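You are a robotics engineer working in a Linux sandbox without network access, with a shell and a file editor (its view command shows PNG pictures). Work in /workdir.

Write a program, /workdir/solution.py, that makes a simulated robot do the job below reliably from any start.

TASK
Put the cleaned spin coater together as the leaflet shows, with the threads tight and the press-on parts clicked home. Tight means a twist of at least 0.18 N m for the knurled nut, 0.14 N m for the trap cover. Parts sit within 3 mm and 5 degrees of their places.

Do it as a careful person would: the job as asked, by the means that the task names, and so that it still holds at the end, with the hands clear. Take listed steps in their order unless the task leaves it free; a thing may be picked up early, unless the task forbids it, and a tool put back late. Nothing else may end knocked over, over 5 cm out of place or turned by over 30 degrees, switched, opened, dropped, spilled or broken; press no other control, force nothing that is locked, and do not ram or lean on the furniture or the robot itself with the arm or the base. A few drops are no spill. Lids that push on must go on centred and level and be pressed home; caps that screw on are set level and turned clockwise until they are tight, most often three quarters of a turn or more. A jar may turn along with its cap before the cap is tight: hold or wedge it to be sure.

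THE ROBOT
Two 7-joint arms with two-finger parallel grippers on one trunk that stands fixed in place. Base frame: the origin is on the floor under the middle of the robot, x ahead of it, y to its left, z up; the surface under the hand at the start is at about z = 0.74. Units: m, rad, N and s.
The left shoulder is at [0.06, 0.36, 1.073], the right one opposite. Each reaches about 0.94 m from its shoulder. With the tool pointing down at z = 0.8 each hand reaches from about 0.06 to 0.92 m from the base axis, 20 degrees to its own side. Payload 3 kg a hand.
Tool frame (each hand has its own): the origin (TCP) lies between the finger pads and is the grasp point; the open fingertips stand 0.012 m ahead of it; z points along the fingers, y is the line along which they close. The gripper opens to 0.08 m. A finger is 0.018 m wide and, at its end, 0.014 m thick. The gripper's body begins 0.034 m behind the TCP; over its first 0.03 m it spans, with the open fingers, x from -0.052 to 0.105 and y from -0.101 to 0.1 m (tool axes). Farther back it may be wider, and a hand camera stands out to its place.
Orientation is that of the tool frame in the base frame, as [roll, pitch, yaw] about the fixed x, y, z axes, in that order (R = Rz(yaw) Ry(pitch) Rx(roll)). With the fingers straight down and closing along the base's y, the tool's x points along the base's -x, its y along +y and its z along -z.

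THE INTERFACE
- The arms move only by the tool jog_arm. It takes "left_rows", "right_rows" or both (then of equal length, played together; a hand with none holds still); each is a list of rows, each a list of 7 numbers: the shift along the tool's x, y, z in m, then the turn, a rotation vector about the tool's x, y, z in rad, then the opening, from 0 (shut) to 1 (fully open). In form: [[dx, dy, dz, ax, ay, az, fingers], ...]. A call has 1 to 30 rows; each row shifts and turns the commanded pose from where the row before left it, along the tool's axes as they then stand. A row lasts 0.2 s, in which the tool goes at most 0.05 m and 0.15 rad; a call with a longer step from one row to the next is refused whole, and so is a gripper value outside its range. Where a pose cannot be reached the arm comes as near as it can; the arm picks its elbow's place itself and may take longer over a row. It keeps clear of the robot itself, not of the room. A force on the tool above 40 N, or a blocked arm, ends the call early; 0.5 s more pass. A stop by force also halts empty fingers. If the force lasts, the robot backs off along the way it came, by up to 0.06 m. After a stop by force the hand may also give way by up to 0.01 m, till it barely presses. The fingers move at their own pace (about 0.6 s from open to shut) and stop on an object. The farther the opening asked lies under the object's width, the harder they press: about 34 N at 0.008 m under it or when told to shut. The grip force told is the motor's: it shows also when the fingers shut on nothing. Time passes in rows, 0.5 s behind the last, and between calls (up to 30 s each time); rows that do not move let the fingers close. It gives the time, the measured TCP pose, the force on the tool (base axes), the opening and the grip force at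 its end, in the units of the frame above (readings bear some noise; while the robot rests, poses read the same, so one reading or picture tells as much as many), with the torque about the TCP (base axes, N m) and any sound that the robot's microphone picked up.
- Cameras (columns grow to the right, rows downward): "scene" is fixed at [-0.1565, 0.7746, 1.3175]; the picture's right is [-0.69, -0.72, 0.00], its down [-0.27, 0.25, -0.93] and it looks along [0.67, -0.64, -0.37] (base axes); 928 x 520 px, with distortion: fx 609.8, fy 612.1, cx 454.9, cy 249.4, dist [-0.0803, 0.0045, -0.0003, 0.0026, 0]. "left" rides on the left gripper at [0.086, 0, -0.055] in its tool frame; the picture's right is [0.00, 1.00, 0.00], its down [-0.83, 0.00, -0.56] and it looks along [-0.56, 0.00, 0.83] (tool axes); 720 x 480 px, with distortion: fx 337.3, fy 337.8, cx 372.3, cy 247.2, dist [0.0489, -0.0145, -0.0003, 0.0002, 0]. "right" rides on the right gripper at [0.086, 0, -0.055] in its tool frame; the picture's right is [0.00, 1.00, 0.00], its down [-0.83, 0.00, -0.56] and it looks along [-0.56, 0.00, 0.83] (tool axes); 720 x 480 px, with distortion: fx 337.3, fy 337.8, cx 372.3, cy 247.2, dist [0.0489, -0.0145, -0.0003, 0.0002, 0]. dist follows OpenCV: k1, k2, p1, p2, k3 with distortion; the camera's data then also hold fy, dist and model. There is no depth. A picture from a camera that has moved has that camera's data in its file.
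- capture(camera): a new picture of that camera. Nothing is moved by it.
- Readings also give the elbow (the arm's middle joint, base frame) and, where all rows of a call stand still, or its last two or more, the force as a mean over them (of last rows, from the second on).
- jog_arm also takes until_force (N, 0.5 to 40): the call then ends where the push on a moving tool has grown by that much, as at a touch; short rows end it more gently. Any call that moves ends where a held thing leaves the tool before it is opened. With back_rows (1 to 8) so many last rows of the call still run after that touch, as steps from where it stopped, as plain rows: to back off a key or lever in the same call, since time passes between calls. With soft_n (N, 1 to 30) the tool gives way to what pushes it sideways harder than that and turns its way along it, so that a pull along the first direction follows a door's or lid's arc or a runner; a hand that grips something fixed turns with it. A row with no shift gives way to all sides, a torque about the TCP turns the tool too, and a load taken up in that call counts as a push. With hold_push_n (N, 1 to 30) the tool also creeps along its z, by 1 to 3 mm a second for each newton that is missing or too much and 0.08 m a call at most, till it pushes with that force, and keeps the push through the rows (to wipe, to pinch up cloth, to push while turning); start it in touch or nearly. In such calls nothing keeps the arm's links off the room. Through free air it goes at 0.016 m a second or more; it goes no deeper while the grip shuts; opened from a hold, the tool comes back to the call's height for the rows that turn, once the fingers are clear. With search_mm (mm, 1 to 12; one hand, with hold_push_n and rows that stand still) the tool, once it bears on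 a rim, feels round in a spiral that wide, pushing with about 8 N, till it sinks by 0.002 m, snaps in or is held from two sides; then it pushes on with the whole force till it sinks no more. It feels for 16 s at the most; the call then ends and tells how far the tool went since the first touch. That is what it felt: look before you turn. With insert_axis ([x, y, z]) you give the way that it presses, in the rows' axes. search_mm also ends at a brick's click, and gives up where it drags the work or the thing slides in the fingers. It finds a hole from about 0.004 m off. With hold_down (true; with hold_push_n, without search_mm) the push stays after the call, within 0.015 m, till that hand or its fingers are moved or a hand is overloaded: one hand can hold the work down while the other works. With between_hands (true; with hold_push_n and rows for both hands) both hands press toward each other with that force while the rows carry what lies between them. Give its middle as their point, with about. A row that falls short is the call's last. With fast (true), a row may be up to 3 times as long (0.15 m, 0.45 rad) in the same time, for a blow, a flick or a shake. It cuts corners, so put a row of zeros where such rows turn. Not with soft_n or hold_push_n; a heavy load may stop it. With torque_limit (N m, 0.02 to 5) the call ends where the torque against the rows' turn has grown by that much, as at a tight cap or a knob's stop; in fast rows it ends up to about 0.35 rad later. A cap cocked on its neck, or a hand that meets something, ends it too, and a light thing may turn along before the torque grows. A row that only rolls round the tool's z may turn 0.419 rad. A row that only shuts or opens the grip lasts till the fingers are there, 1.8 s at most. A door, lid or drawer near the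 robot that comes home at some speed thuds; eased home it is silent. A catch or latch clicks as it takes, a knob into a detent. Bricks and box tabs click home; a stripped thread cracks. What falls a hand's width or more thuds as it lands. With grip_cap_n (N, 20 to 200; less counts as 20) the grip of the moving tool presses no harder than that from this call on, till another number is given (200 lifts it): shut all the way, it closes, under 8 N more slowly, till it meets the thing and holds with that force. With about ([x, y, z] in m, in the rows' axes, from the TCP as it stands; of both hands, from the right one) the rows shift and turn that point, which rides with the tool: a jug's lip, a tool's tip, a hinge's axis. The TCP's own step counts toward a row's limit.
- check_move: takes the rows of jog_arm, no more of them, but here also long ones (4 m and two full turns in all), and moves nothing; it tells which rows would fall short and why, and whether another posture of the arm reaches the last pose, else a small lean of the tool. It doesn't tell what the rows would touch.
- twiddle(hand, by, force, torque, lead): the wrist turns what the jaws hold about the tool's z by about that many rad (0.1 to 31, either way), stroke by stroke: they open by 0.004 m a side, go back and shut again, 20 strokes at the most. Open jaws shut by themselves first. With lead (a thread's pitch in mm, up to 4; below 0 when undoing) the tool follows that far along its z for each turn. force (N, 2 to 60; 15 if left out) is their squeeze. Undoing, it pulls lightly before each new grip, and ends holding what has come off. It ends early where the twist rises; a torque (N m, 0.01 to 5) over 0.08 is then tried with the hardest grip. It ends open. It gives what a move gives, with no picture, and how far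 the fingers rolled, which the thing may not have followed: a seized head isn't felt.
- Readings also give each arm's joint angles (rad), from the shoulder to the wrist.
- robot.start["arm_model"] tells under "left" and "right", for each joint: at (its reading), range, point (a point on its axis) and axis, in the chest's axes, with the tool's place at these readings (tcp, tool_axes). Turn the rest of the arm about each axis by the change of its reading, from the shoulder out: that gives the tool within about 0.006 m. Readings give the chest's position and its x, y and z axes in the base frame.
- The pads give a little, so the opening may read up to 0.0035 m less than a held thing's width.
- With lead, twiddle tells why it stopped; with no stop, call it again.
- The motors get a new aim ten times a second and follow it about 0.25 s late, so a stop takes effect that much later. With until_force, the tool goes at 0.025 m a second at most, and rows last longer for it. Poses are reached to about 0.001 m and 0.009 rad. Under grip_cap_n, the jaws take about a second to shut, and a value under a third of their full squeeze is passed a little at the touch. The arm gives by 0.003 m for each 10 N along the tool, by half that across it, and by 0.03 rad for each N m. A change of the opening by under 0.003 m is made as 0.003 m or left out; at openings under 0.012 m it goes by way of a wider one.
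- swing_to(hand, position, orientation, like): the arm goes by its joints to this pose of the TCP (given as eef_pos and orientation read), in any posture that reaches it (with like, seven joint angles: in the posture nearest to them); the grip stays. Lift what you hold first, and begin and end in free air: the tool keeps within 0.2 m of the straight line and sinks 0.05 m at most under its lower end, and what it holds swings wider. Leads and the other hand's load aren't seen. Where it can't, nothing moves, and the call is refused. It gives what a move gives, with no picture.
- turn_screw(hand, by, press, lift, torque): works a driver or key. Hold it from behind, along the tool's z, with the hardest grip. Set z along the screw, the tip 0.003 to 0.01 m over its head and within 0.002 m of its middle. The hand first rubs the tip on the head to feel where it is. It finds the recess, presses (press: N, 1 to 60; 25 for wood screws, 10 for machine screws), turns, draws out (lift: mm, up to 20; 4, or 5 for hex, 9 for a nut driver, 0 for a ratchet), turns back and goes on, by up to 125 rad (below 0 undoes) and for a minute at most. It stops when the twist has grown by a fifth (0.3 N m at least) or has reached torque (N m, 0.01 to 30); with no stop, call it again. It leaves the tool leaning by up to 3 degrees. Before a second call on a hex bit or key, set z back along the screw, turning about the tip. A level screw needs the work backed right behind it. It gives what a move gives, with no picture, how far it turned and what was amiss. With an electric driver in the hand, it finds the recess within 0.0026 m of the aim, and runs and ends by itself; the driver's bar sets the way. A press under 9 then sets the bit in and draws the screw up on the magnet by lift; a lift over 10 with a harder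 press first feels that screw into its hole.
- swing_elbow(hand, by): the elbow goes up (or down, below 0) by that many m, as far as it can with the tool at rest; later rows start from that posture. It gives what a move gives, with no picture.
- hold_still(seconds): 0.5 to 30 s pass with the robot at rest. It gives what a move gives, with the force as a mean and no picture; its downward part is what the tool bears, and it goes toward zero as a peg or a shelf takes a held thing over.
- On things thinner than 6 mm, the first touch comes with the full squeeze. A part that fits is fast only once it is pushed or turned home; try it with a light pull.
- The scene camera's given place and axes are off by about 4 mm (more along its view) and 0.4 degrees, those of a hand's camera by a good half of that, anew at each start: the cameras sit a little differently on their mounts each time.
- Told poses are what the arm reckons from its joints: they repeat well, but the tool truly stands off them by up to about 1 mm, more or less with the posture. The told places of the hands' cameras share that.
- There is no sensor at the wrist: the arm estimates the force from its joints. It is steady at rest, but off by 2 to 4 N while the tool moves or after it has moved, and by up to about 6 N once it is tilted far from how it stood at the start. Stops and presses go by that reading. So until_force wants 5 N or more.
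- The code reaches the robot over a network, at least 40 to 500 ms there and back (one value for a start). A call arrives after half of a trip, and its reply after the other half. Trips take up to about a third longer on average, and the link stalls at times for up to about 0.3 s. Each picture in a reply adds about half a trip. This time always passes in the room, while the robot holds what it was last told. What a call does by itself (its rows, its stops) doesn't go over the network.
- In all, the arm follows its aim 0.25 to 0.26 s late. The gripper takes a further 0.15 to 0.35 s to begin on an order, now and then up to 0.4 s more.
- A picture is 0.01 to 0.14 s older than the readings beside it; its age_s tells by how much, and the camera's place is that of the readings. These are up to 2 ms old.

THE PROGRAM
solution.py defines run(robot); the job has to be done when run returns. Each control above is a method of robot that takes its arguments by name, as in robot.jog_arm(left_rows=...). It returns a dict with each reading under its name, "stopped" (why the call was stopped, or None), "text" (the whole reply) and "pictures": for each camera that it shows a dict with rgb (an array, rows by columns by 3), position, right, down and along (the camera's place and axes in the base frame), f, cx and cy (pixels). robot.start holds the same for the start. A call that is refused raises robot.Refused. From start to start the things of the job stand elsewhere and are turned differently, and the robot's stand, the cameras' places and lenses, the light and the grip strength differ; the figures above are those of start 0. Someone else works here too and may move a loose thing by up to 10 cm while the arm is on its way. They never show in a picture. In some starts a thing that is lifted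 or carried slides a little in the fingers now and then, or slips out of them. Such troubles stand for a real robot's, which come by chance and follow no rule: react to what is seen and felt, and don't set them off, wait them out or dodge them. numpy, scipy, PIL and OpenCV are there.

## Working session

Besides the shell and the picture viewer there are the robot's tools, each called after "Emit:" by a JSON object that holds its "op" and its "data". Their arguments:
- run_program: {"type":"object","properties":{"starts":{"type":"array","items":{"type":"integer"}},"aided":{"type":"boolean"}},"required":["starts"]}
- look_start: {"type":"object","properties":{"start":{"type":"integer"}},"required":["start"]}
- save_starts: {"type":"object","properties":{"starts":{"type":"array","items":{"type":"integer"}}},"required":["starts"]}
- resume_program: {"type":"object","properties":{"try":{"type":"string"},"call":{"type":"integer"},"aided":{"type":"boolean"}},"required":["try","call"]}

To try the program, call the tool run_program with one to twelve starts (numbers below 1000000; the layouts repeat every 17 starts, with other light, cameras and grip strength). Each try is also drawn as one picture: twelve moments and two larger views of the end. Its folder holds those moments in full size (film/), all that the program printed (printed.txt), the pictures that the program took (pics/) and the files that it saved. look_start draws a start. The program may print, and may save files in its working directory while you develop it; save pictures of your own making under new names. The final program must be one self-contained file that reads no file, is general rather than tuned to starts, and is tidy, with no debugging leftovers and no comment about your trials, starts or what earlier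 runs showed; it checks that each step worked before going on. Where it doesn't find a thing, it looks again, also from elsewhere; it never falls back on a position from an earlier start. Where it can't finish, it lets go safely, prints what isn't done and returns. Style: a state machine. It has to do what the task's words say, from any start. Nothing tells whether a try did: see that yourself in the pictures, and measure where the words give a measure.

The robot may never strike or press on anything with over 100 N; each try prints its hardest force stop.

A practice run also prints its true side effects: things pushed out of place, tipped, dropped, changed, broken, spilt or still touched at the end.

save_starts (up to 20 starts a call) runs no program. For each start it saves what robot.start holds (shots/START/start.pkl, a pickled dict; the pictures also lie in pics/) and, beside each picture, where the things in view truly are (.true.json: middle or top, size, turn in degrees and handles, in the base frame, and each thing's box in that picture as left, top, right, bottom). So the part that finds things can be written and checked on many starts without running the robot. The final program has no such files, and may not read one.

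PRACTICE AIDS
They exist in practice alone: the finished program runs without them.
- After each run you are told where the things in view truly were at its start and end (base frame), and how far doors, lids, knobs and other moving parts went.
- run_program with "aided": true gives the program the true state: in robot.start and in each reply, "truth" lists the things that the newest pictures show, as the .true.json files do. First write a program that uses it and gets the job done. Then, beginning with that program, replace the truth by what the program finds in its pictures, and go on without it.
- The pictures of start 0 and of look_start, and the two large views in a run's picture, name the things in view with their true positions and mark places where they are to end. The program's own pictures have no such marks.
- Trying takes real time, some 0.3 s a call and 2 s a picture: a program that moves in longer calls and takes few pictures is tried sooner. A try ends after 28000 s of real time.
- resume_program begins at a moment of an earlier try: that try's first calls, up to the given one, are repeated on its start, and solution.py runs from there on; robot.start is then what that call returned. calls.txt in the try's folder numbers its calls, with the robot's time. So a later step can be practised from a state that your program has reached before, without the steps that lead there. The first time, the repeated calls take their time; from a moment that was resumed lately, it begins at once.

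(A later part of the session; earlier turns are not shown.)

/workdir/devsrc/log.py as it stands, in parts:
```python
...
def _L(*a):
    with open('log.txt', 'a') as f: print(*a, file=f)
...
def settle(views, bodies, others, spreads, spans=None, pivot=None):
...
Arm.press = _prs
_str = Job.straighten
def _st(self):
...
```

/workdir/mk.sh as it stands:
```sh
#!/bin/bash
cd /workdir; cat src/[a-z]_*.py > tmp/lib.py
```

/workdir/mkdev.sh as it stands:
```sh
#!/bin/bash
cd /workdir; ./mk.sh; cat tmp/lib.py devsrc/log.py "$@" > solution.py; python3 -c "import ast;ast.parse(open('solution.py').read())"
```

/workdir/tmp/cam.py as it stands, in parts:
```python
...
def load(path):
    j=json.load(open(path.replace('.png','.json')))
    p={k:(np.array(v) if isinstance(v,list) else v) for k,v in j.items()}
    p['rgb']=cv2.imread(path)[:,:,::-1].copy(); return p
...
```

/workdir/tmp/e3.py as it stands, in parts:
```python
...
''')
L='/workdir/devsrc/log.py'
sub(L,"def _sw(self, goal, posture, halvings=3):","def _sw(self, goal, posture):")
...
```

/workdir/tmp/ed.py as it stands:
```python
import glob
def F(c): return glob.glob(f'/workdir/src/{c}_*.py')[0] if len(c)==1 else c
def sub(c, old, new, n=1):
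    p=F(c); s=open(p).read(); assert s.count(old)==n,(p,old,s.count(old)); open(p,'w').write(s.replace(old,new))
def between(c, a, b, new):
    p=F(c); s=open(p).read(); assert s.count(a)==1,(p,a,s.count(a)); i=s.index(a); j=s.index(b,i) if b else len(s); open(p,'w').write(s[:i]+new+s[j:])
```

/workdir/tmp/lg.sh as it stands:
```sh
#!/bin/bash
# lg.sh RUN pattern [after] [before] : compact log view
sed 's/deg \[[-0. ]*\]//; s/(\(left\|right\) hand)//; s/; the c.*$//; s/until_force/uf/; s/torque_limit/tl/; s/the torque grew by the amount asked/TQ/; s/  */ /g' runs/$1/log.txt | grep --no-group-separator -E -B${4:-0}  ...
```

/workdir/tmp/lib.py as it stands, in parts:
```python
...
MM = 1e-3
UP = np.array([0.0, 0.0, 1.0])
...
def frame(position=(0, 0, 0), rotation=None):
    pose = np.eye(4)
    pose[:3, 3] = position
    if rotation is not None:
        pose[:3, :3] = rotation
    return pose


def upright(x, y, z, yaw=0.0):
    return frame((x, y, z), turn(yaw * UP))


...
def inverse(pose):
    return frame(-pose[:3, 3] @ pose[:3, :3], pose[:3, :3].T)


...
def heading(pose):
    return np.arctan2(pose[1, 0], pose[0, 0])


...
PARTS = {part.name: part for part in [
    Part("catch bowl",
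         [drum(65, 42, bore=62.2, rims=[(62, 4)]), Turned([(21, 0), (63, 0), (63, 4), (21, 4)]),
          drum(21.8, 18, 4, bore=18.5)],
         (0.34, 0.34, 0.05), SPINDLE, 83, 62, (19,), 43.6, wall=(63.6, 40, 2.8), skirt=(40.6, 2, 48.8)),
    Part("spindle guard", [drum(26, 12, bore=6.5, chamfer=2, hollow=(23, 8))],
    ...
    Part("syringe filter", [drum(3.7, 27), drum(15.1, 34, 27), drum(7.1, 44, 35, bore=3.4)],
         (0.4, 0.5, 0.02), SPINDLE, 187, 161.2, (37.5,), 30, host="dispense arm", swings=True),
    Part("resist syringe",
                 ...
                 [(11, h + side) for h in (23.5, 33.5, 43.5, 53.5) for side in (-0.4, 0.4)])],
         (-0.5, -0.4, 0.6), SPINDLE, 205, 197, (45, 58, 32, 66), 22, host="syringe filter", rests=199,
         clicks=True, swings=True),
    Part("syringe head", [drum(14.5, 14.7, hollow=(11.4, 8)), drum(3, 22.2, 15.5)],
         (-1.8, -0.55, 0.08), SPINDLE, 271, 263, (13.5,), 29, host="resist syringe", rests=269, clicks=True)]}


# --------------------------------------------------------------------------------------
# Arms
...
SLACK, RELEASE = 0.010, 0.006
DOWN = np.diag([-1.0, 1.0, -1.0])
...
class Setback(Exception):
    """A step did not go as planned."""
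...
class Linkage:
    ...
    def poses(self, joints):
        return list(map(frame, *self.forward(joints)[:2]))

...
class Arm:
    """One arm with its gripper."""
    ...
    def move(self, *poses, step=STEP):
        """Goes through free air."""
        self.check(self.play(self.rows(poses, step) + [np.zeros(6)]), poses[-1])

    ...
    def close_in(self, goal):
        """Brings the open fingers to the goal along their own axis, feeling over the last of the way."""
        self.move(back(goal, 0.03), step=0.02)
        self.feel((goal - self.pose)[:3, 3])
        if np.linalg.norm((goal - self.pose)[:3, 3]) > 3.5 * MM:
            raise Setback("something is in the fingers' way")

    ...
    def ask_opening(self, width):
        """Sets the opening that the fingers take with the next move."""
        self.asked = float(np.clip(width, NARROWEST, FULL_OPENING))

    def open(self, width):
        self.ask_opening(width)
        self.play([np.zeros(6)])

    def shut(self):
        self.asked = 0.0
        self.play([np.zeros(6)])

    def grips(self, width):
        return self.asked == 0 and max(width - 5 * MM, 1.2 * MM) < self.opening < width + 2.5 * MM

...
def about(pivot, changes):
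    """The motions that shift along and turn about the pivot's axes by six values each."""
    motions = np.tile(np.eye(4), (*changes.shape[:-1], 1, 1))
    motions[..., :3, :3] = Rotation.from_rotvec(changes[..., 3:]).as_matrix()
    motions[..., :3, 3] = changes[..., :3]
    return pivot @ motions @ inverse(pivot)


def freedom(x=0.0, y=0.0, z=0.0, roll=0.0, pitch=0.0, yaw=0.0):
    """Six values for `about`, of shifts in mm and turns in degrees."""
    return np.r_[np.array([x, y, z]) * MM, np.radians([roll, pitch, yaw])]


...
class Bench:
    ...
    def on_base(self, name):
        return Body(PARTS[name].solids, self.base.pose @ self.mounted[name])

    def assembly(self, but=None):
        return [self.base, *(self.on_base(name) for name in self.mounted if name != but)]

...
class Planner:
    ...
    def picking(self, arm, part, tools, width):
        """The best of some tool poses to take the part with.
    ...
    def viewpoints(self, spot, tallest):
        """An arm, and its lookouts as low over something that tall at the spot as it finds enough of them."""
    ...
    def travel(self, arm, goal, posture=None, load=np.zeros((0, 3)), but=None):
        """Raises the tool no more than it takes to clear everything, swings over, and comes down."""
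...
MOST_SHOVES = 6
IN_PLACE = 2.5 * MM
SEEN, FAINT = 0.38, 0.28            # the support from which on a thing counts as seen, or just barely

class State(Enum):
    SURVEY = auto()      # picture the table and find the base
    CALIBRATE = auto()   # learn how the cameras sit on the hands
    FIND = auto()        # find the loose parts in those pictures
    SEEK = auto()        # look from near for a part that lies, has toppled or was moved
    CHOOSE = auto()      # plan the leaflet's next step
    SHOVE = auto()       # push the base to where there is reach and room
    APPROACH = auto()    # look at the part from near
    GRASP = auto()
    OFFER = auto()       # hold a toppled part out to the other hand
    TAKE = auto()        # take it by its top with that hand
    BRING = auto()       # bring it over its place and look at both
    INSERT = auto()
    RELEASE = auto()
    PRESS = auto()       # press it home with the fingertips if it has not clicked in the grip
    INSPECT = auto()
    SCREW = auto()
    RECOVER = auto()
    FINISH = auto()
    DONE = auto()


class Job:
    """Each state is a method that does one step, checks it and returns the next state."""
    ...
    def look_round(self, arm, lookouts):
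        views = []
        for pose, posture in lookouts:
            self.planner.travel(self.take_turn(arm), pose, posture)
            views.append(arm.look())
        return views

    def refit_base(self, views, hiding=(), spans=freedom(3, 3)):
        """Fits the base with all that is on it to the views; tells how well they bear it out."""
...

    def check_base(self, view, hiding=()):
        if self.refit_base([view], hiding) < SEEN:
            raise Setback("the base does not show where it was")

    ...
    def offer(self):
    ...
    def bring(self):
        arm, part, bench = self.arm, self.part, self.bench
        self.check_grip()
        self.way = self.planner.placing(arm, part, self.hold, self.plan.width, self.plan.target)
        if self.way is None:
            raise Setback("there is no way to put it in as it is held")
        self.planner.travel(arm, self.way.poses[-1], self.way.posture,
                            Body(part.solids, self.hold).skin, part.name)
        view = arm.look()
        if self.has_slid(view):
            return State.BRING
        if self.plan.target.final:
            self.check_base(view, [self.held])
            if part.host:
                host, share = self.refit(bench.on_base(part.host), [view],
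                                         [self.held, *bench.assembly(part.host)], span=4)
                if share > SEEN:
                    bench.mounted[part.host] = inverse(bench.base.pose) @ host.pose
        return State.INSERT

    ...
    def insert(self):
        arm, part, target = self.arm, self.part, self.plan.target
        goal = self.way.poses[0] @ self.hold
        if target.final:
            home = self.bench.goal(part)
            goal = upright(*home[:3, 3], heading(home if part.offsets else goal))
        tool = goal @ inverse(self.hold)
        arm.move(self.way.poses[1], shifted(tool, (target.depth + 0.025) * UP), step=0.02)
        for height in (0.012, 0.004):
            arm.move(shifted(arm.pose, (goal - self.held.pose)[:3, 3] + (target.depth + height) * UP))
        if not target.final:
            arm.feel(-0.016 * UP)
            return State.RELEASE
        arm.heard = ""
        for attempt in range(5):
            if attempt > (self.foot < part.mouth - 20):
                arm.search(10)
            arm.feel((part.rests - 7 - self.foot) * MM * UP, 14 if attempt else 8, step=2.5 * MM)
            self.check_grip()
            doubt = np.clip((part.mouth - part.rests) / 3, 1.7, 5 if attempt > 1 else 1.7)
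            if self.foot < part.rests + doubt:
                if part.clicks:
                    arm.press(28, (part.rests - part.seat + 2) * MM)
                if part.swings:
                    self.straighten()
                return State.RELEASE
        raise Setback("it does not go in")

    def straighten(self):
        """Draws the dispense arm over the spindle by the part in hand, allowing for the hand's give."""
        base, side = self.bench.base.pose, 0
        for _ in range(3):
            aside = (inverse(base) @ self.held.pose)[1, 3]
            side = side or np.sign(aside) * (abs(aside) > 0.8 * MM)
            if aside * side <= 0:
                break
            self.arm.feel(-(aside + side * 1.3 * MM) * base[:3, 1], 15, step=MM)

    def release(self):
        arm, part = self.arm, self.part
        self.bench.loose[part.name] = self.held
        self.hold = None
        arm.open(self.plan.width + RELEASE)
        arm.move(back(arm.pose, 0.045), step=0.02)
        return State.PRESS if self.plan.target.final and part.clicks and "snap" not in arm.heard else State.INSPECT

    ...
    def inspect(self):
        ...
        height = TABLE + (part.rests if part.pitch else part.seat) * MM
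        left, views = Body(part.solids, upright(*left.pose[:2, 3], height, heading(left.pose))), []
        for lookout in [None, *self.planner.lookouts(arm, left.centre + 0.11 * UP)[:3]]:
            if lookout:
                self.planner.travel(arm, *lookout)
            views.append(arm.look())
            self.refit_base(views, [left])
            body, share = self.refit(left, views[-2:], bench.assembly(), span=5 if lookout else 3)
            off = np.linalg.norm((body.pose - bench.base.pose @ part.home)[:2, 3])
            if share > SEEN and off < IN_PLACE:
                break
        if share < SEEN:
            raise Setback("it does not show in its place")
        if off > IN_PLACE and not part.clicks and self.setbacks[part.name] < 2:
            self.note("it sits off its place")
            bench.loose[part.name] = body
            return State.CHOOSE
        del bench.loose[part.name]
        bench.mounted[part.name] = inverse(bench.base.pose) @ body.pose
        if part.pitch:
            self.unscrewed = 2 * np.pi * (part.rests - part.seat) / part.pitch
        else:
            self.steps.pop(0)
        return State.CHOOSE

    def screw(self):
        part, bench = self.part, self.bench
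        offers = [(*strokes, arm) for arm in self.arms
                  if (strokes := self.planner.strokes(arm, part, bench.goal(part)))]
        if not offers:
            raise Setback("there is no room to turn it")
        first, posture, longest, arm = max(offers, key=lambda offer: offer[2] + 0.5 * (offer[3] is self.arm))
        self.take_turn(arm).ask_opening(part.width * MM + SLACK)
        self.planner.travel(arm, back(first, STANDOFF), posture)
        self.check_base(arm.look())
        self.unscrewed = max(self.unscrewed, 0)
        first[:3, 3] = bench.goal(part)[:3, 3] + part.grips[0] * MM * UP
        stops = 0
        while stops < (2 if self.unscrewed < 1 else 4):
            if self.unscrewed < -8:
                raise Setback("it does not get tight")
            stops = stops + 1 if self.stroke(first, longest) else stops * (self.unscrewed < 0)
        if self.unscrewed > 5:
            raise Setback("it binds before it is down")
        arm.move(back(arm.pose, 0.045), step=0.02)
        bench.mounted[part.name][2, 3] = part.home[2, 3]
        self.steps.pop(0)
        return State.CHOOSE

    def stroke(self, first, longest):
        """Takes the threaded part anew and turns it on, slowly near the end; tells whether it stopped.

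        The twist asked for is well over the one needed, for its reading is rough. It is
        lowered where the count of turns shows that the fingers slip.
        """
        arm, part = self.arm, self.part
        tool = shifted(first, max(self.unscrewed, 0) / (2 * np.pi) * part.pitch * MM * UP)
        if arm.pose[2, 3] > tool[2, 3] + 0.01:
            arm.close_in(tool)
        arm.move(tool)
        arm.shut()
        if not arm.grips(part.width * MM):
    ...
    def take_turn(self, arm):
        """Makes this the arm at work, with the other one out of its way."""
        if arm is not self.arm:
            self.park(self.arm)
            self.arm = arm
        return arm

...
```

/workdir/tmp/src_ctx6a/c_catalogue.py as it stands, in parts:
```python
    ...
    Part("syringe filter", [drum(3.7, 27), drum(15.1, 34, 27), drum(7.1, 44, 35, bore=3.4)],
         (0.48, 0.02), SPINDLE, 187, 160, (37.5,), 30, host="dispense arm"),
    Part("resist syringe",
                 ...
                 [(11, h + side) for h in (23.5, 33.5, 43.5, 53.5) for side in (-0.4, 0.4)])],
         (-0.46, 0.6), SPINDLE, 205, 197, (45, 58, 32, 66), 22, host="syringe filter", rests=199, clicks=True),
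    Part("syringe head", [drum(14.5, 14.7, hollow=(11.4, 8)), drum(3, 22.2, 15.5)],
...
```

```bash
cd /workdir && ./mk.sh && cp tmp/lib.py solution.py && python3 -m pyflakes solution.py 2>&1 | head; python3 - <<'EOF'
import ast,re,collections
s=open('solution.py').read(); t=ast.parse(s)
words=collections.Counter(re.findall(r'[A-Za-z_]\w*',s))
names=[n.name for n in ast.walk(t) if isinstance(n,(ast.FunctionDef,ast.ClassDef))]
names+=[x.id for n in ast.walk(t) if isinstance(n,ast.Assign) for tg in n.targets for x in ast.walk(tg) if isinstance(x,ast.Name)]
names+=[a.asname or a.name for n in t.body if isinstance(n,(ast.Import,ast.ImportFrom)) for a in n.names]
print('once:',[n for n in set(names) if words[n]==1])
for f in ast.walk(t):
    if isinstance(f,ast.FunctionDef):
        loads={x.id for x in ast.walk(f) if isinstance(x,ast.Name) and not isinstance(x.ctx,ast.Store)}
        stores={x.id for x in ast.walk(f) if isinstance(x,ast.Name) and isinstance(x.ctx,ast.Store)}|{a.arg for a in f.args.args}
        u=stores-loads-{'_','self'}
        if u: print(f.name,u)
print([ (i+1,len(l)) for i,l in enumerate(s.splitlines()) if len(l)>120], len(s.splitlines()))
EOF
grep -n -i "open(\"\|pickle\|truth\|\btry \|trial\|start [0-9]\|debug\|print(" solution.py; grep -n "#" solution.py | grep -v "# ---" | cut -c1-150
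```

```text
python3.13: No module named pyflakes
once: ['calibrate', 'finish', 'recover', 'insert', 'screw', 'inspect', '__post_init__', 'seek', 'release', 'approach']
edges {'eye'}
[] 2419
850:        def misses(trial):
851:            return np.concatenate([((sight.trace(motion(trial * spreads, sight))[0] - found) * normals).sum(1)
887:def trials(sights, pivot, spans):
909:        motions = trials(sights, pivot, spans)
923:                     lambda trial, sight: inverse(about(sight.view.pose, trial[6:])) @ about(pivot, trial[:6]),
1135:                motions = trials(sights, frame(spot), spans)
1940:        print(f"Not done: {left}." if left else "The spin coater is put together.")
1944:        print(f"{self.part.name}: {setback}")
25:# Frames
90:# Solids. They are described in mm and answer in m.
262:# The coater's parts and the things around them. Lengths are in mm, heights from the foot.
310:    tint: tuple           # how much lighter than the table it looks, at least and at most, and how much redder
311:    place: tuple          # in the base's frame
312:    mouth: float          # height of its foot over the table as it meets what takes it
313:    seat: float           # the same when it is home
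314:    grips: tuple          # heights over its foot at which the fingers may take it
315:    width: float          # between the fingers
316:    host: str = None      # the part that takes it, if not the base
317:    rests: float = None   # height of its foot before it is pressed or screwed home
318:    wall: tuple = None    # radius, height and thickness of a wall that may be pinched
319:    skirt: tuple = None   # the same for a pinch from the foot's side
321:    swings: bool = False  # it goes along with the dispense arm, which has play on its post
323:    tight: float = 0.0    # N m
324:    offsets: tuple = ()   # places along a bar at which it may be taken
325:    tube: bool = False    # both of its ends look alike
408:# Arms
414:GAZE = np.array([-0.56, 0, 0.83])   # the way that a hand's camera looks, in the tool frame
526:        self.reading = reading   # the latest one, shared by both arms
680:# Pictures, and models held against their edges
931:# Finding things on the table
1241:# What is known of the table, and how to move among it
1256:# Ways to slide the base, in its frame: where the fingers set out, their heading and their opening.
1257:# They push its walls, or pull it by the spindle's housing.
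1861:# The job, as a state machine
1867:MOST_SETBACKS, MOST_PLANS = 7, 14   # for one part
1870:SEEN, FAINT = 0.38, 0.28            # the support from which on a thing counts as seen, or just barely
1874:    SURVEY = auto()      # picture the table and find the base
1875:    CALIBRATE = auto()   # learn how the cameras sit on the hands
1876:    FIND = auto()        # find the loose parts in those pictures
1877:    SEEK = auto()        # look from near for a part that lies, has toppled or was moved
1878:    CHOOSE = auto()      # plan the leaflet's next step
1879:    SHOVE = auto()       # push the base to where there is reach and room
1880:    APPROACH = auto()    # look at the part from near
1882:    OFFER = auto()       # hold a toppled part out to the other hand
1883:    TAKE = auto()        # take it by its top with that hand
1884:    BRING = auto()       # bring it over its place and look at both
1887:    PRESS = auto()       # press it home with the fingertips if it has not clicked in the grip
1904:        self.steps = list(PARTS.values())   # what is still to be done, in the leaflet's order
1905:        self.part = self.steps[0]           # the part in hand, or about to be
1906:        self.arm = self.arms[1]             # the arm at work; the other one is parked
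1909:        self.failed = None                  # the state of the last setback since the last survey
1912:        self.lost = {}                      # where parts were before they went missing
1913:        self.leads = []                     # where they may be now
1915:        self.hold = None                    # the part's pose in the tool, while it is held
1916:        self.unscrewed = 0.0                # rad that a threaded part is still to be turned
```

```bash
cd /workdir && sed -i 's/\btrials(/motion_grid(/' src/*.py && ./mk.sh && cp tmp/lib.py solution.py && python3 -c "import solution" && rm -rf __pycache__ && md5sum solution.py && rm -rf src_final && cp -r src src_final
```

```text
56ff22057cdef1ec76db3f72163cfea0  solution.py
```

Emit:
{"op": "run_program", "data": {"starts": [154,155,158,162,164,157]}}

```text
start 154: the program ran to its end; ended at 1498 s after 1066 calls; force stops 0; side effects: none; picture: runs/035_start154/film.png
truly, at the start (base frame, m): coater base middle [0.486, 0.2, 0.842], turned -14.0 degrees; catch bowl middle [0.571, 0.494, 0.761], turned -78.0 degrees; spindle guard middle [0.749, 0.115, 0.746], turned 136.0 degrees; fragment adapter middle [0.366, 0.028, 0.745], turned -94.0 degrees; splash ring middle [0.831, 0.368, 0.759], turned -157.0 degrees; coater lid middle [0.409, 0.714, 0.753], turned -105.0 degrees; post sleeve middle [0.671, -0.288, 0.769], turned -37.0 degrees; dispense arm middle [0.661, 0.673, 0.748], turned -22.0 degrees; syringe filter middle [0.626, -0.149, 0.762], turned -150.0 degrees; bronze element middle [0.559, -0.098, 0.752], turned 106.0 degrees; waste jar middle [0.518, -0.025, 0.765], turned -60.0 degrees; medium chuck middle [0.672, -0.211, 0.751], turned -42.0 degrees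; small chuck middle [0.441, -0.14, 0.751], turned -46.0 degrees; large chuck middle [0.599, -0.027, 0.751], turned -85.0 degrees; knurled nut middle [0.729, 0.046, 0.748], turned -106.0 degrees; resist syringe middle [0.335, -0.172, 0.751], turned 81.0 degrees
truly, at the end (base frame, m): coater base middle [0.486, 0.2, 0.842], turned -14.0 degrees; catch bowl middle [0.43, 0.213, 0.824], turned 148.0 degrees; fragment adapter middle [0.429, 0.213, 0.857], turned -69.0 degrees; splash ring middle [0.43, 0.212, 0.857], turned -79.0 degrees; coater lid middle [0.43, 0.211, 0.884], turned -169.0 degrees; post sleeve middle [0.531, 0.188, 0.882], turned 0.0 degrees; dispense arm middle [0.48, 0.201, 0.919], turned -14.0 degrees; syringe filter middle [0.43, 0.214, 0.923], turned -104.0 degrees; waste jar middle [0.589, 0.162, 0.828], turned -74.0 degrees; medium chuck middle [0.546, 0.249, 0.814], turned -136.0 degrees; small chuck middle [0.517, 0.13, 0.814], turned 20.0 degrees; knurled nut middle [0.531, 0.189, 0.935], turned -96.0 degrees; resist syringe middle [0.43, 0.214, 0.974], turned -63.0 degrees; syringe head middle [0.43, 0.214, 1.014], turned 24.0 degrees; trap cover middle [0.606, 0.23, 0.824], turned -5.0 degrees; vent cap middle [0.589, 0.162, 0.853], turned -29.0 degrees
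The spin coater is put together.

start 155: the simulator could not run this start; take another

start 158: the program ran to its end; ended at 2153 s after 1446 calls; force stops 0; side effects: none; picture: runs/035_start158/film.png
truly, at the start (base frame, m): coater base middle [0.538, 0.104, 0.842], turned 175.0 degrees; catch bowl middle [0.46, 0.333, 0.761], turned -50.0 degrees; spindle guard middle [0.52, -0.047, 0.746], turned -166.0 degrees; fragment adapter middle [0.331, -0.109, 0.745], turned -146.0 degrees; splash ring middle [0.84, 0.296, 0.759], turned 159.0 degrees; coater lid middle [0.405, 0.522, 0.753], turned -112.0 degrees; post sleeve middle [0.776, -0.333, 0.769], turned -151.0 degrees; dispense arm middle [0.671, 0.321, 0.748], turned 61.0 degrees; syringe filter middle [0.574, -0.284, 0.762], turned 9.0 degrees; bronze element middle [0.791, -0.262, 0.752], turned 150.0 degrees; waste jar middle [0.693, -0.208, 0.765], turned -99.0 degrees; medium chuck middle [0.624, -0.204, 0.751], turned 168.0 degrees; small chuck middle [0.485, -0.181, 0.751], turned 172.0 degrees; large chuck middle [0.554, -0.182, 0.751], turned 101.0 degrees; knurled nut middle [0.477, -0.409, 0.748], turned 167.0 degrees; resist syringe middle [0.562, -0.358, 0.751], turned 16.0 degrees
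truly, at the end (base frame, m): coater base middle [0.538, 0.104, 0.842], turned 175.0 degrees; catch bowl middle [0.596, 0.099, 0.824], turned 173.0 degrees; splash ring middle [0.596, 0.099, 0.857], turned 135.0 degrees; coater lid middle [0.597, 0.098, 0.884], turned -153.0 degrees; post sleeve middle [0.49, 0.108, 0.882], turned -4.0 degrees; dispense arm middle [0.543, 0.103, 0.919], turned 175.0 degrees; syringe filter middle [0.595, 0.098, 0.923], turned -22.0 degrees; waste jar middle [0.429, 0.126, 0.828], turned -8.0 degrees; medium chuck middle [0.485, 0.046, 0.814], turned -168.0 degrees; small chuck middle [0.496, 0.168, 0.814], turned 149.0 degrees; knurled nut middle [0.491, 0.108, 0.935], turned 117.0 degrees; resist syringe middle [0.595, 0.098, 0.974], turned -44.0 degrees; syringe head middle [0.595, 0.098, 1.015], turned 60.0 degrees; trap cover middle [0.423, 0.056, 0.824], turned -127.0 degrees; vent cap middle [0.429, 0.126, 0.853], turned -155.0 degrees; speed knob middle [0.434, 0.179, 0.814], turned 88.0 degrees
fragment adapter: stopped in row 4 (right hand): the held thing left the tool; the commanded pose is now the measured one
fragment adapter: something is in the fingers' way
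post sleeve: stopped (right hand): the held thing left the tool; the commanded pose is now the measured one
dispense arm: the base does not show where it was
dispense arm: the base does not show where it was
The spin coater is put together.

start 162: the program ran to its end; ended at 1746 s after 1077 calls; force stops 0; side effects: none; picture: runs/035_start162/film.png
truly, at the start (base frame, m): coater base middle [0.578, 0.143, 0.842], turned -87.0 degrees; catch bowl middle [0.555, 0.381, 0.761], turned -90.0 degrees; spindle guard middle [0.377, 0.192, 0.746], turned -5.0 degrees; fragment adapter middle [0.688, -0.367, 0.745], turned -125.0 degrees; splash ring middle [0.781, 0.348, 0.759], turned -104.0 degrees; coater lid middle [0.594, 0.547, 0.753], turned -77.0 degrees; post sleeve middle [0.449, -0.076, 0.769], turned -3.0 degrees; dispense arm middle [0.422, 0.325, 0.748], turned 62.0 degrees; syringe filter middle [0.774, -0.287, 0.762], turned -78.0 degrees; bronze element middle [0.376, -0.32, 0.752], turned 34.0 degrees; waste jar middle [0.531, -0.07, 0.765], turned -52.0 degrees; medium chuck middle [0.425, 0.022, 0.751], turned -135.0 degrees; small chuck middle [0.506, -0.352, 0.751], turned -126.0 degrees; large chuck middle [0.481, -0.173, 0.751], turned 30.0 degrees; knurled nut middle [0.626, -0.189, 0.748], turned -175.0 degrees; resist syringe middle [0.669, -0.209, 0.751], turned 87.0 degrees
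truly, at the end (base frame, m): coater base middle [0.578, 0.143, 0.842], turned -87.0 degrees; catch bowl middle [0.575, 0.2, 0.824], turned -28.0 degrees; splash ring middle [0.575, 0.2, 0.857], turned -101.0 degrees; coater lid middle [0.574, 0.2, 0.884], turned -114.0 degrees; post sleeve middle [0.58, 0.097, 0.882], turned 60.0 degrees; dispense arm middle [0.576, 0.148, 0.919], turned -86.0 degrees; syringe filter middle [0.572, 0.201, 0.923], turned -10.0 degrees; waste jar middle [0.57, 0.032, 0.828], turned -39.0 degrees; medium chuck middle [0.641, 0.099, 0.814], turned -43.0 degrees; small chuck middle [0.519, 0.093, 0.814], turned -103.0 degrees; knurled nut middle [0.58, 0.096, 0.935], turned 133.0 degrees; resist syringe middle [0.572, 0.201, 0.974], turned -166.0 degrees; syringe head middle [0.572, 0.201, 1.014], turned 16.0 degrees; trap cover middle [0.64, 0.035, 0.824], turned 106.0 degrees; vent cap middle [0.57, 0.032, 0.853], turned 176.0 degrees; speed knob middle [0.517, 0.03, 0.814], turned 14.0 degrees
The spin coater is put together.

start 164: the program ran to its end; ended at 1504 s after 869 calls; force stops 0; side effects: none; picture: runs/035_start164/film.png
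truly, at the start (base frame, m): coater base middle [0.585, 0.141, 0.842], turned -90.0 degrees; catch bowl middle [0.546, 0.393, 0.761], turned -81.0 degrees; spindle guard middle [0.37, 0.104, 0.746], turned -80.0 degrees; fragment adapter middle [0.626, -0.108, 0.745], turned -95.0 degrees; splash ring middle [0.761, 0.381, 0.759], turned 176.0 degrees; coater lid middle [0.538, 0.565, 0.753], turned 173.0 degrees; post sleeve middle [0.493, -0.177, 0.769], turned 111.0 degrees; dispense arm middle [0.79, 0.526, 0.748], turned -160.0 degrees; syringe filter middle [0.652, -0.297, 0.762], turned 44.0 degrees; bronze element middle [0.622, -0.241, 0.752], turned -87.0 degrees; waste jar middle [0.455, -0.266, 0.765], turned -114.0 degrees; medium chuck middle [0.77, -0.037, 0.751], turned -29.0 degrees; small chuck middle [0.549, -0.428, 0.751], turned 171.0 degrees; large chuck middle [0.56, -0.225, 0.751], turned -55.0 degrees; knurled nut middle [0.545, -0.061, 0.748], turned 78.0 degrees; resist syringe middle [0.707, -0.402, 0.751], turned 141.0 degrees
truly, at the end (base frame, m): coater base middle [0.585, 0.141, 0.842], turned -90.0 degrees; catch bowl middle [0.585, 0.198, 0.824], turned -61.0 degrees; splash ring middle [0.585, 0.198, 0.857], turned 166.0 degrees; coater lid middle [0.586, 0.198, 0.884], turned 137.0 degrees; post sleeve middle [0.585, 0.094, 0.882], turned -167.0 degrees; dispense arm middle [0.584, 0.146, 0.919], turned -89.0 degrees; syringe filter middle [0.583, 0.198, 0.923], turned 104.0 degrees; waste jar middle [0.574, 0.031, 0.828], turned -44.0 degrees; medium chuck middle [0.647, 0.094, 0.814], turned 122.0 degrees; small chuck middle [0.525, 0.094, 0.814], turned -159.0 degrees; knurled nut middle [0.585, 0.094, 0.935], turned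 90.0 degrees; resist syringe middle [0.583, 0.198, 0.974], turned -171.0 degrees; syringe head middle [0.583, 0.198, 1.015], turned -97.0 degrees; trap cover middle [0.643, 0.031, 0.824], turned -79.0 degrees; vent cap middle [0.574, 0.031, 0.853], turned 43.0 degrees; speed knob middle [0.519, 0.031, 0.814], turned -61.0 degrees
splash ring: stopped in row 4 (left hand): the held thing left the tool; the commanded pose is now the measured one
The spin coater is put together.

start 157: the program ran to its end; ended at 1560 s after 1111 calls; force stops 0; side effects: none; picture: runs/035_start157/film.png
truly, at the start (base frame, m): coater base middle [0.585, 0.091, 0.842], turned -90.0 degrees; catch bowl middle [0.522, 0.338, 0.761], turned -80.0 degrees; spindle guard middle [0.668, -0.196, 0.746], turned -84.0 degrees; fragment adapter middle [0.76, 0.099, 0.745], turned 75.0 degrees; splash ring middle [0.833, 0.272, 0.759], turned -107.0 degrees; coater lid middle [0.591, 0.567, 0.753], turned -155.0 degrees; post sleeve middle [0.422, 0.015, 0.769], turned 135.0 degrees; dispense arm middle [0.803, 0.457, 0.748], turned 164.0 degrees; syringe filter middle [0.781, -0.136, 0.766], turned -96.0 degrees; bronze element middle [0.723, -0.071, 0.752], turned -19.0 degrees; waste jar middle [0.597, -0.267, 0.765], turned -76.0 degrees; medium chuck middle [0.448, 0.126, 0.751], turned -51.0 degrees; large chuck middle [0.554, -0.143, 0.751], turned 88.0 degrees; knurled nut middle [0.638, -0.099, 0.748], turned 111.0 degrees; resist syringe middle [0.558, -0.341, 0.751], turned -31.0 degrees; syringe head middle [0.511, -0.206, 0.751], turned -141.0 degrees
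truly, at the end (base frame, m): coater base middle [0.585, 0.091, 0.842], turned -90.0 degrees; catch bowl middle [0.585, 0.149, 0.824], turned -34.0 degrees; splash ring middle [0.584, 0.149, 0.857], turned -101.0 degrees; coater lid middle [0.583, 0.15, 0.884], turned 154.0 degrees; post sleeve middle [0.584, 0.044, 0.882], turned 176.0 degrees; dispense arm middle [0.585, 0.096, 0.919], turned -90.0 degrees; syringe filter middle [0.584, 0.148, 0.923], turned -42.0 degrees; waste jar middle [0.572, -0.02, 0.828], turned 125.0 degrees; medium chuck middle [0.646, 0.044, 0.814], turned 69.0 degrees; small chuck middle [0.525, 0.044, 0.814], turned -122.0 degrees; knurled nut middle [0.585, 0.044, 0.935], turned 42.0 degrees; resist syringe middle [0.584, 0.148, 0.974], turned 170.0 degrees; syringe head middle [0.584, 0.148, 1.015], turned -111.0 degrees; trap cover middle [0.643, -0.019, 0.824], turned 122.0 degrees; vent cap middle [0.572, -0.02, 0.853], turned -108.0 degrees; speed knob middle [0.519, -0.019, 0.814], turned -54.0 degrees
The spin coater is put together.
```

```bash
cd /workdir; python3 - <<'EOF'
import json,glob
f=sorted(glob.glob('shots/0/pics/*scene*.true.json'))[0]; d=json.load(open(f)); d=d['things'] if isinstance(d,dict) and 'things' in d else d
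print([x for x in d if x['name'] in('knurled nut','dispense arm','syringe filter')])
EOF
W=150 tmp/lg.sh 032_start145 "^SCREW knurled" 200 | grep -B12 -m1 "^CHOOSE"
```

```text
[{'name': 'dispense arm', 'centre': [0.856, 0.097, 0.748], 'size': [0.133, 0.028, 0.016], 'yaw': 138.0, 'tilt': 0, 'foot_top_z': [0.74, 0.756], 'box': [348, 272, 368, 303]}, {'name': 'syringe filter', 'centre': [0.796, -0.191, 0.762], 'size': [0.03, 0.03, 0.044], 'yaw': 36.0, 'tilt': 0, 'foot_top_z': [0.74, 0.784], 'box': [469, 246, 477, 256]}, {'name': 'knurled nut', 'centre': [0.647, -0.498, 0.748], 'size': [0.027, 0.026, 0.016], 'yaw': 7.0, 'tilt': 0, 'foot_top_z': [0.74, 0.756], 'box': [591, 240, 602, 249]}]
 play {'tl': 0.4} 12 F [ 7.1 -1.8 -0.9] Mz 0.02 op 25.1 37.7
 play {'tl': 0.4} 12 F [ 8.1 0.3 -0.2] Mz 0.14 op 26.1 33.0
 play {'tl': 0.4} 12 F [ 6.6 -0.4 1.2] Mz 0.06 op 25.4 28.3
 play {'tl': 0.4} 12 F [ 1.6 -0.5 0.5] Mz 0.21 op 26.1 23.6
 play {'tl': 0.4} 12 F [ 6.4 -1.3 2. ] Mz 0.12 op 25.4 18.8
 play {'tl': 0.4} 12 F [ 8.7 -1.5 0.9] Mz 0.05 op 26.1 14.1
 play {'tl': 0.4} 12 F [ 8.9 -1.7 0.6] Mz 0.07 op 25.1 9.4
 play {'tl': 0.4} 7 F [6.3 0. 1.6] Mz 0.17 op 26.1 4.7
 play {'tl': 0.4} 30 F [ 0.7 -1.2 0.3] Mz -0.07 op 25.7 2.0
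 play {'tl': 0.4} 15 F [ 3.2 -2.3 0.3] Mz 0.10 op 25.4 0.2
 play {'tl': 0.4} 12 F [ 1.2 -1.2 0.3] Mz -0.22 op 25.4 row 9 : TQ
 play {'tl': 0.4} 12 F [ 2. -1.3 -1. ] Mz -0.23 op 25.1 row 10 : TQ
CHOOSE knurled nut t=1528 call=869 pic=174
```

```bash
cd /workdir && cd tmp && cat > e.py <<'EOF'
from ed import *
sub('c','''    swings: bool = False  # it goes along with the dispense arm, which has play on its post
''','')
sub('c',', host="dispense arm", swings=True),',', host="dispense arm"),')
sub('c','''host="syringe filter", rests=199,
         clicks=True, swings=True),''','''host="syringe filter", rests=199, clicks=True),''')
sub('c','''rests=269, clicks=True)]}
''','''rests=269, clicks=True)]}

SWINGING = ("dispense arm", "syringe filter", "resist syringe")   # these share the arm's play on its post
''')
sub('h','''                if part.swings:
                    self.straighten()
''','')
between('h','    def straighten(self):','    def release(self):','')
sub('h','''    SCREW = auto()
''','''    SCREW = auto()
    ALIGN = auto()       # swing the dispense arm over the spindle
''')
sub('h','''            off = np.linalg.norm((body.pose - bench.base.pose @ part.home)[:2, 3])
''','''            off = np.linalg.norm((body.pose - bench.base.pose @ part.home)[:2, 3]) * (part.name not in SWINGING)
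''')
sub('h','''            self.steps.pop(0)
        return State.CHOOSE

    def screw(self):''','''            self.steps.pop(0)
        return State.ALIGN if part.name == SWINGING[-1] else State.CHOOSE

    def align(self):
        """Shuts the fingers on the syringe where it ought to be, and beyond that if it stays behind."""
        part, bench, aim = self.part, self.bench, 0.0
        width = part.width * MM + SLACK
        for attempt in range(4):
            if abs(aside := self.measure_swing()) < ALIGNED:
                break
            aim -= aside if attempt else np.sign(aside) * MM
            tools = [bench.base.pose @ part.home @ upright(0, aim, 0, yaw) @ frame(part.grips[0] * MM * UP, DOWN)
                     for yaw in np.radians((0, 180, -20, 20, 160, 200))]
            picks = [(pick, arm) for arm in self.arms if (pick := self.planner.picking(arm, part, tools, width))]
            if not picks:
                raise Setback("there is no way to align it")
            pick, arm = max(picks, key=lambda offer: offer[1] is self.arm)
            self.take_turn(arm).ask_opening(width + SLACK)
            self.planner.travel(arm, pick.poses[-1], pick.posture)
            arm.close_in(pick.poses[0])
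            arm.shut()
            arm.open(width + SLACK)
            arm.move(pick.poses[-1], step=0.02)
        return State.CHOOSE

    def measure_swing(self):
        """How far the dispense arm's end lies beside the spindle, judged by the arm's heading."""
        bench, name = self.bench, SWINGING[0]
        views = self.look_round(*self.planner.viewpoints(bench.on_base(name).centre, 0.12))
        self.check_base(*views)
        bar = bench.on_base(name)
        motion, share = settle(views, [bar], bench.assembly(name), freedom(1, 1, 0.5, yaw=1), freedom(yaw=4), bar.pose)
        if share < FAINT:
            raise Setback("the dispense arm does not show where it was")
        swing = about(PARTS[name].home, np.r_[np.zeros(5), heading(inverse(bench.base.pose) @ motion @ bar.pose)])
        bench.mounted |= {each: swing @ PARTS[each].home for each in SWINGING}
        return bench.mounted[SWINGING[-1]][1, 3]

    def screw(self):''')
sub('h','''IN_PLACE = 2.5 * MM
''','''IN_PLACE, ALIGNED = 2.5 * MM, 1.2 * MM
''')
sub('h','''    def check_base(self, view, hiding=()):
        if self.refit_base([view], hiding) < SEEN:''','''    def check_base(self, *views, hiding=()):
        if self.refit_base(views, hiding) < SEEN:''')
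sub('h','self.check_base(view, [self.held])','self.check_base(view, hiding=[self.held])')
between('/workdir/devsrc/log.py','_str = Job.straighten',None,'''_ms = Job.measure_swing
def _m2(self):
    a = _ms(self); _L('    swing aside %.1f' % (a * 1e3)); return a
Job.measure_swing = _m2
_lk0 = Arm.look
def _lk2(self):
    v = _lk0(self); tr = self.reading.get('truth')
    if tr:
        tr = tr['things'] if isinstance(tr, dict) else tr
        _L('    TRUE', [(x['name'][-4:], x['centre'], x['yaw'], x.get('tilt')) for x in tr if x['name'] in ('knurled nut', 'dispense arm', 'syringe filter', 'resist syringe') and x['centre'][2] > .85])
    return v
Arm.look = _lk2
''')
EOF
python3 e.py && cd .. && python3 tmp/res.py 032_start145 'CHOOSE knurled nut t=1528' 0 3
```

```text
CHOOSE knurled nut t=1528 call=869 pic=174
```

Emit:
{"op": "resume_program", "data": {"try": "032_start145", "call": 869, "aided": true}}

```text
start 145: the program ran to its end; ended at 2090 s after 311 calls; force stops 0; side effects: none; picture: runs/036_start145/film.png
truly, at the start (base frame, m): coater base middle [0.578, 0.143, 0.842], turned -87.0 degrees; catch bowl middle [0.555, 0.381, 0.761], turned -90.0 degrees; spindle guard middle [0.377, 0.192, 0.746], turned -5.0 degrees; fragment adapter middle [0.688, -0.367, 0.745], turned -125.0 degrees; splash ring middle [0.781, 0.348, 0.759], turned -104.0 degrees; coater lid middle [0.594, 0.547, 0.753], turned -77.0 degrees; post sleeve middle [0.449, -0.076, 0.769], turned -3.0 degrees; dispense arm middle [0.422, 0.325, 0.748], turned 62.0 degrees; syringe filter middle [0.774, -0.287, 0.762], turned -78.0 degrees; bronze element middle [0.376, -0.32, 0.752], turned 34.0 degrees; waste jar middle [0.531, -0.07, 0.765],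 turned -52.0 degrees; medium chuck middle [0.425, 0.022, 0.751], turned -135.0 degrees; small chuck middle [0.506, -0.352, 0.751], turned -126.0 degrees; large chuck middle [0.481, -0.173, 0.751], turned 30.0 degrees; knurled nut middle [0.626, -0.189, 0.748], turned -175.0 degrees; resist syringe middle [0.669, -0.209, 0.751], turned 87.0 degrees
truly, at the end (base frame, m): coater base middle [0.578, 0.143, 0.842], turned -87.0 degrees; catch bowl middle [0.576, 0.201, 0.824], turned -3.0 degrees; splash ring middle [0.576, 0.201, 0.857], turned -100.0 degrees; coater lid middle [0.577, 0.201, 0.884], turned -114.0 degrees; post sleeve middle [0.58, 0.095, 0.882], turned 61.0 degrees; dispense arm middle [0.578, 0.148, 0.919], turned -88.0 degrees; syringe filter middle [0.575, 0.201, 0.923], turned -2.0 degrees; waste jar middle [0.571, 0.032, 0.828], turned -50.0 degrees; medium chuck middle [0.642, 0.098, 0.814], turned -45.0 degrees; small chuck middle [0.52, 0.093, 0.814], turned -103.0 degrees; knurled nut middle [0.58, 0.096, 0.935], turned 147.0 degrees; resist syringe middle [0.575, 0.201, 0.974], turned -80.0 degrees; syringe head middle [0.575, 0.201, 1.014], turned 17.0 degrees; trap cover middle [0.641, 0.036, 0.824], turned 1.0 degrees; vent cap middle [0.571, 0.032, 0.853], turned -173.0 degrees; speed knob middle [0.517, 0.03, 0.814], turned 14.0 degrees
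resist syringe: the base does not show where it was
resist syringe: the base does not show where it was
resist syringe: the base does not show where it was
The spin coater is put together.
```

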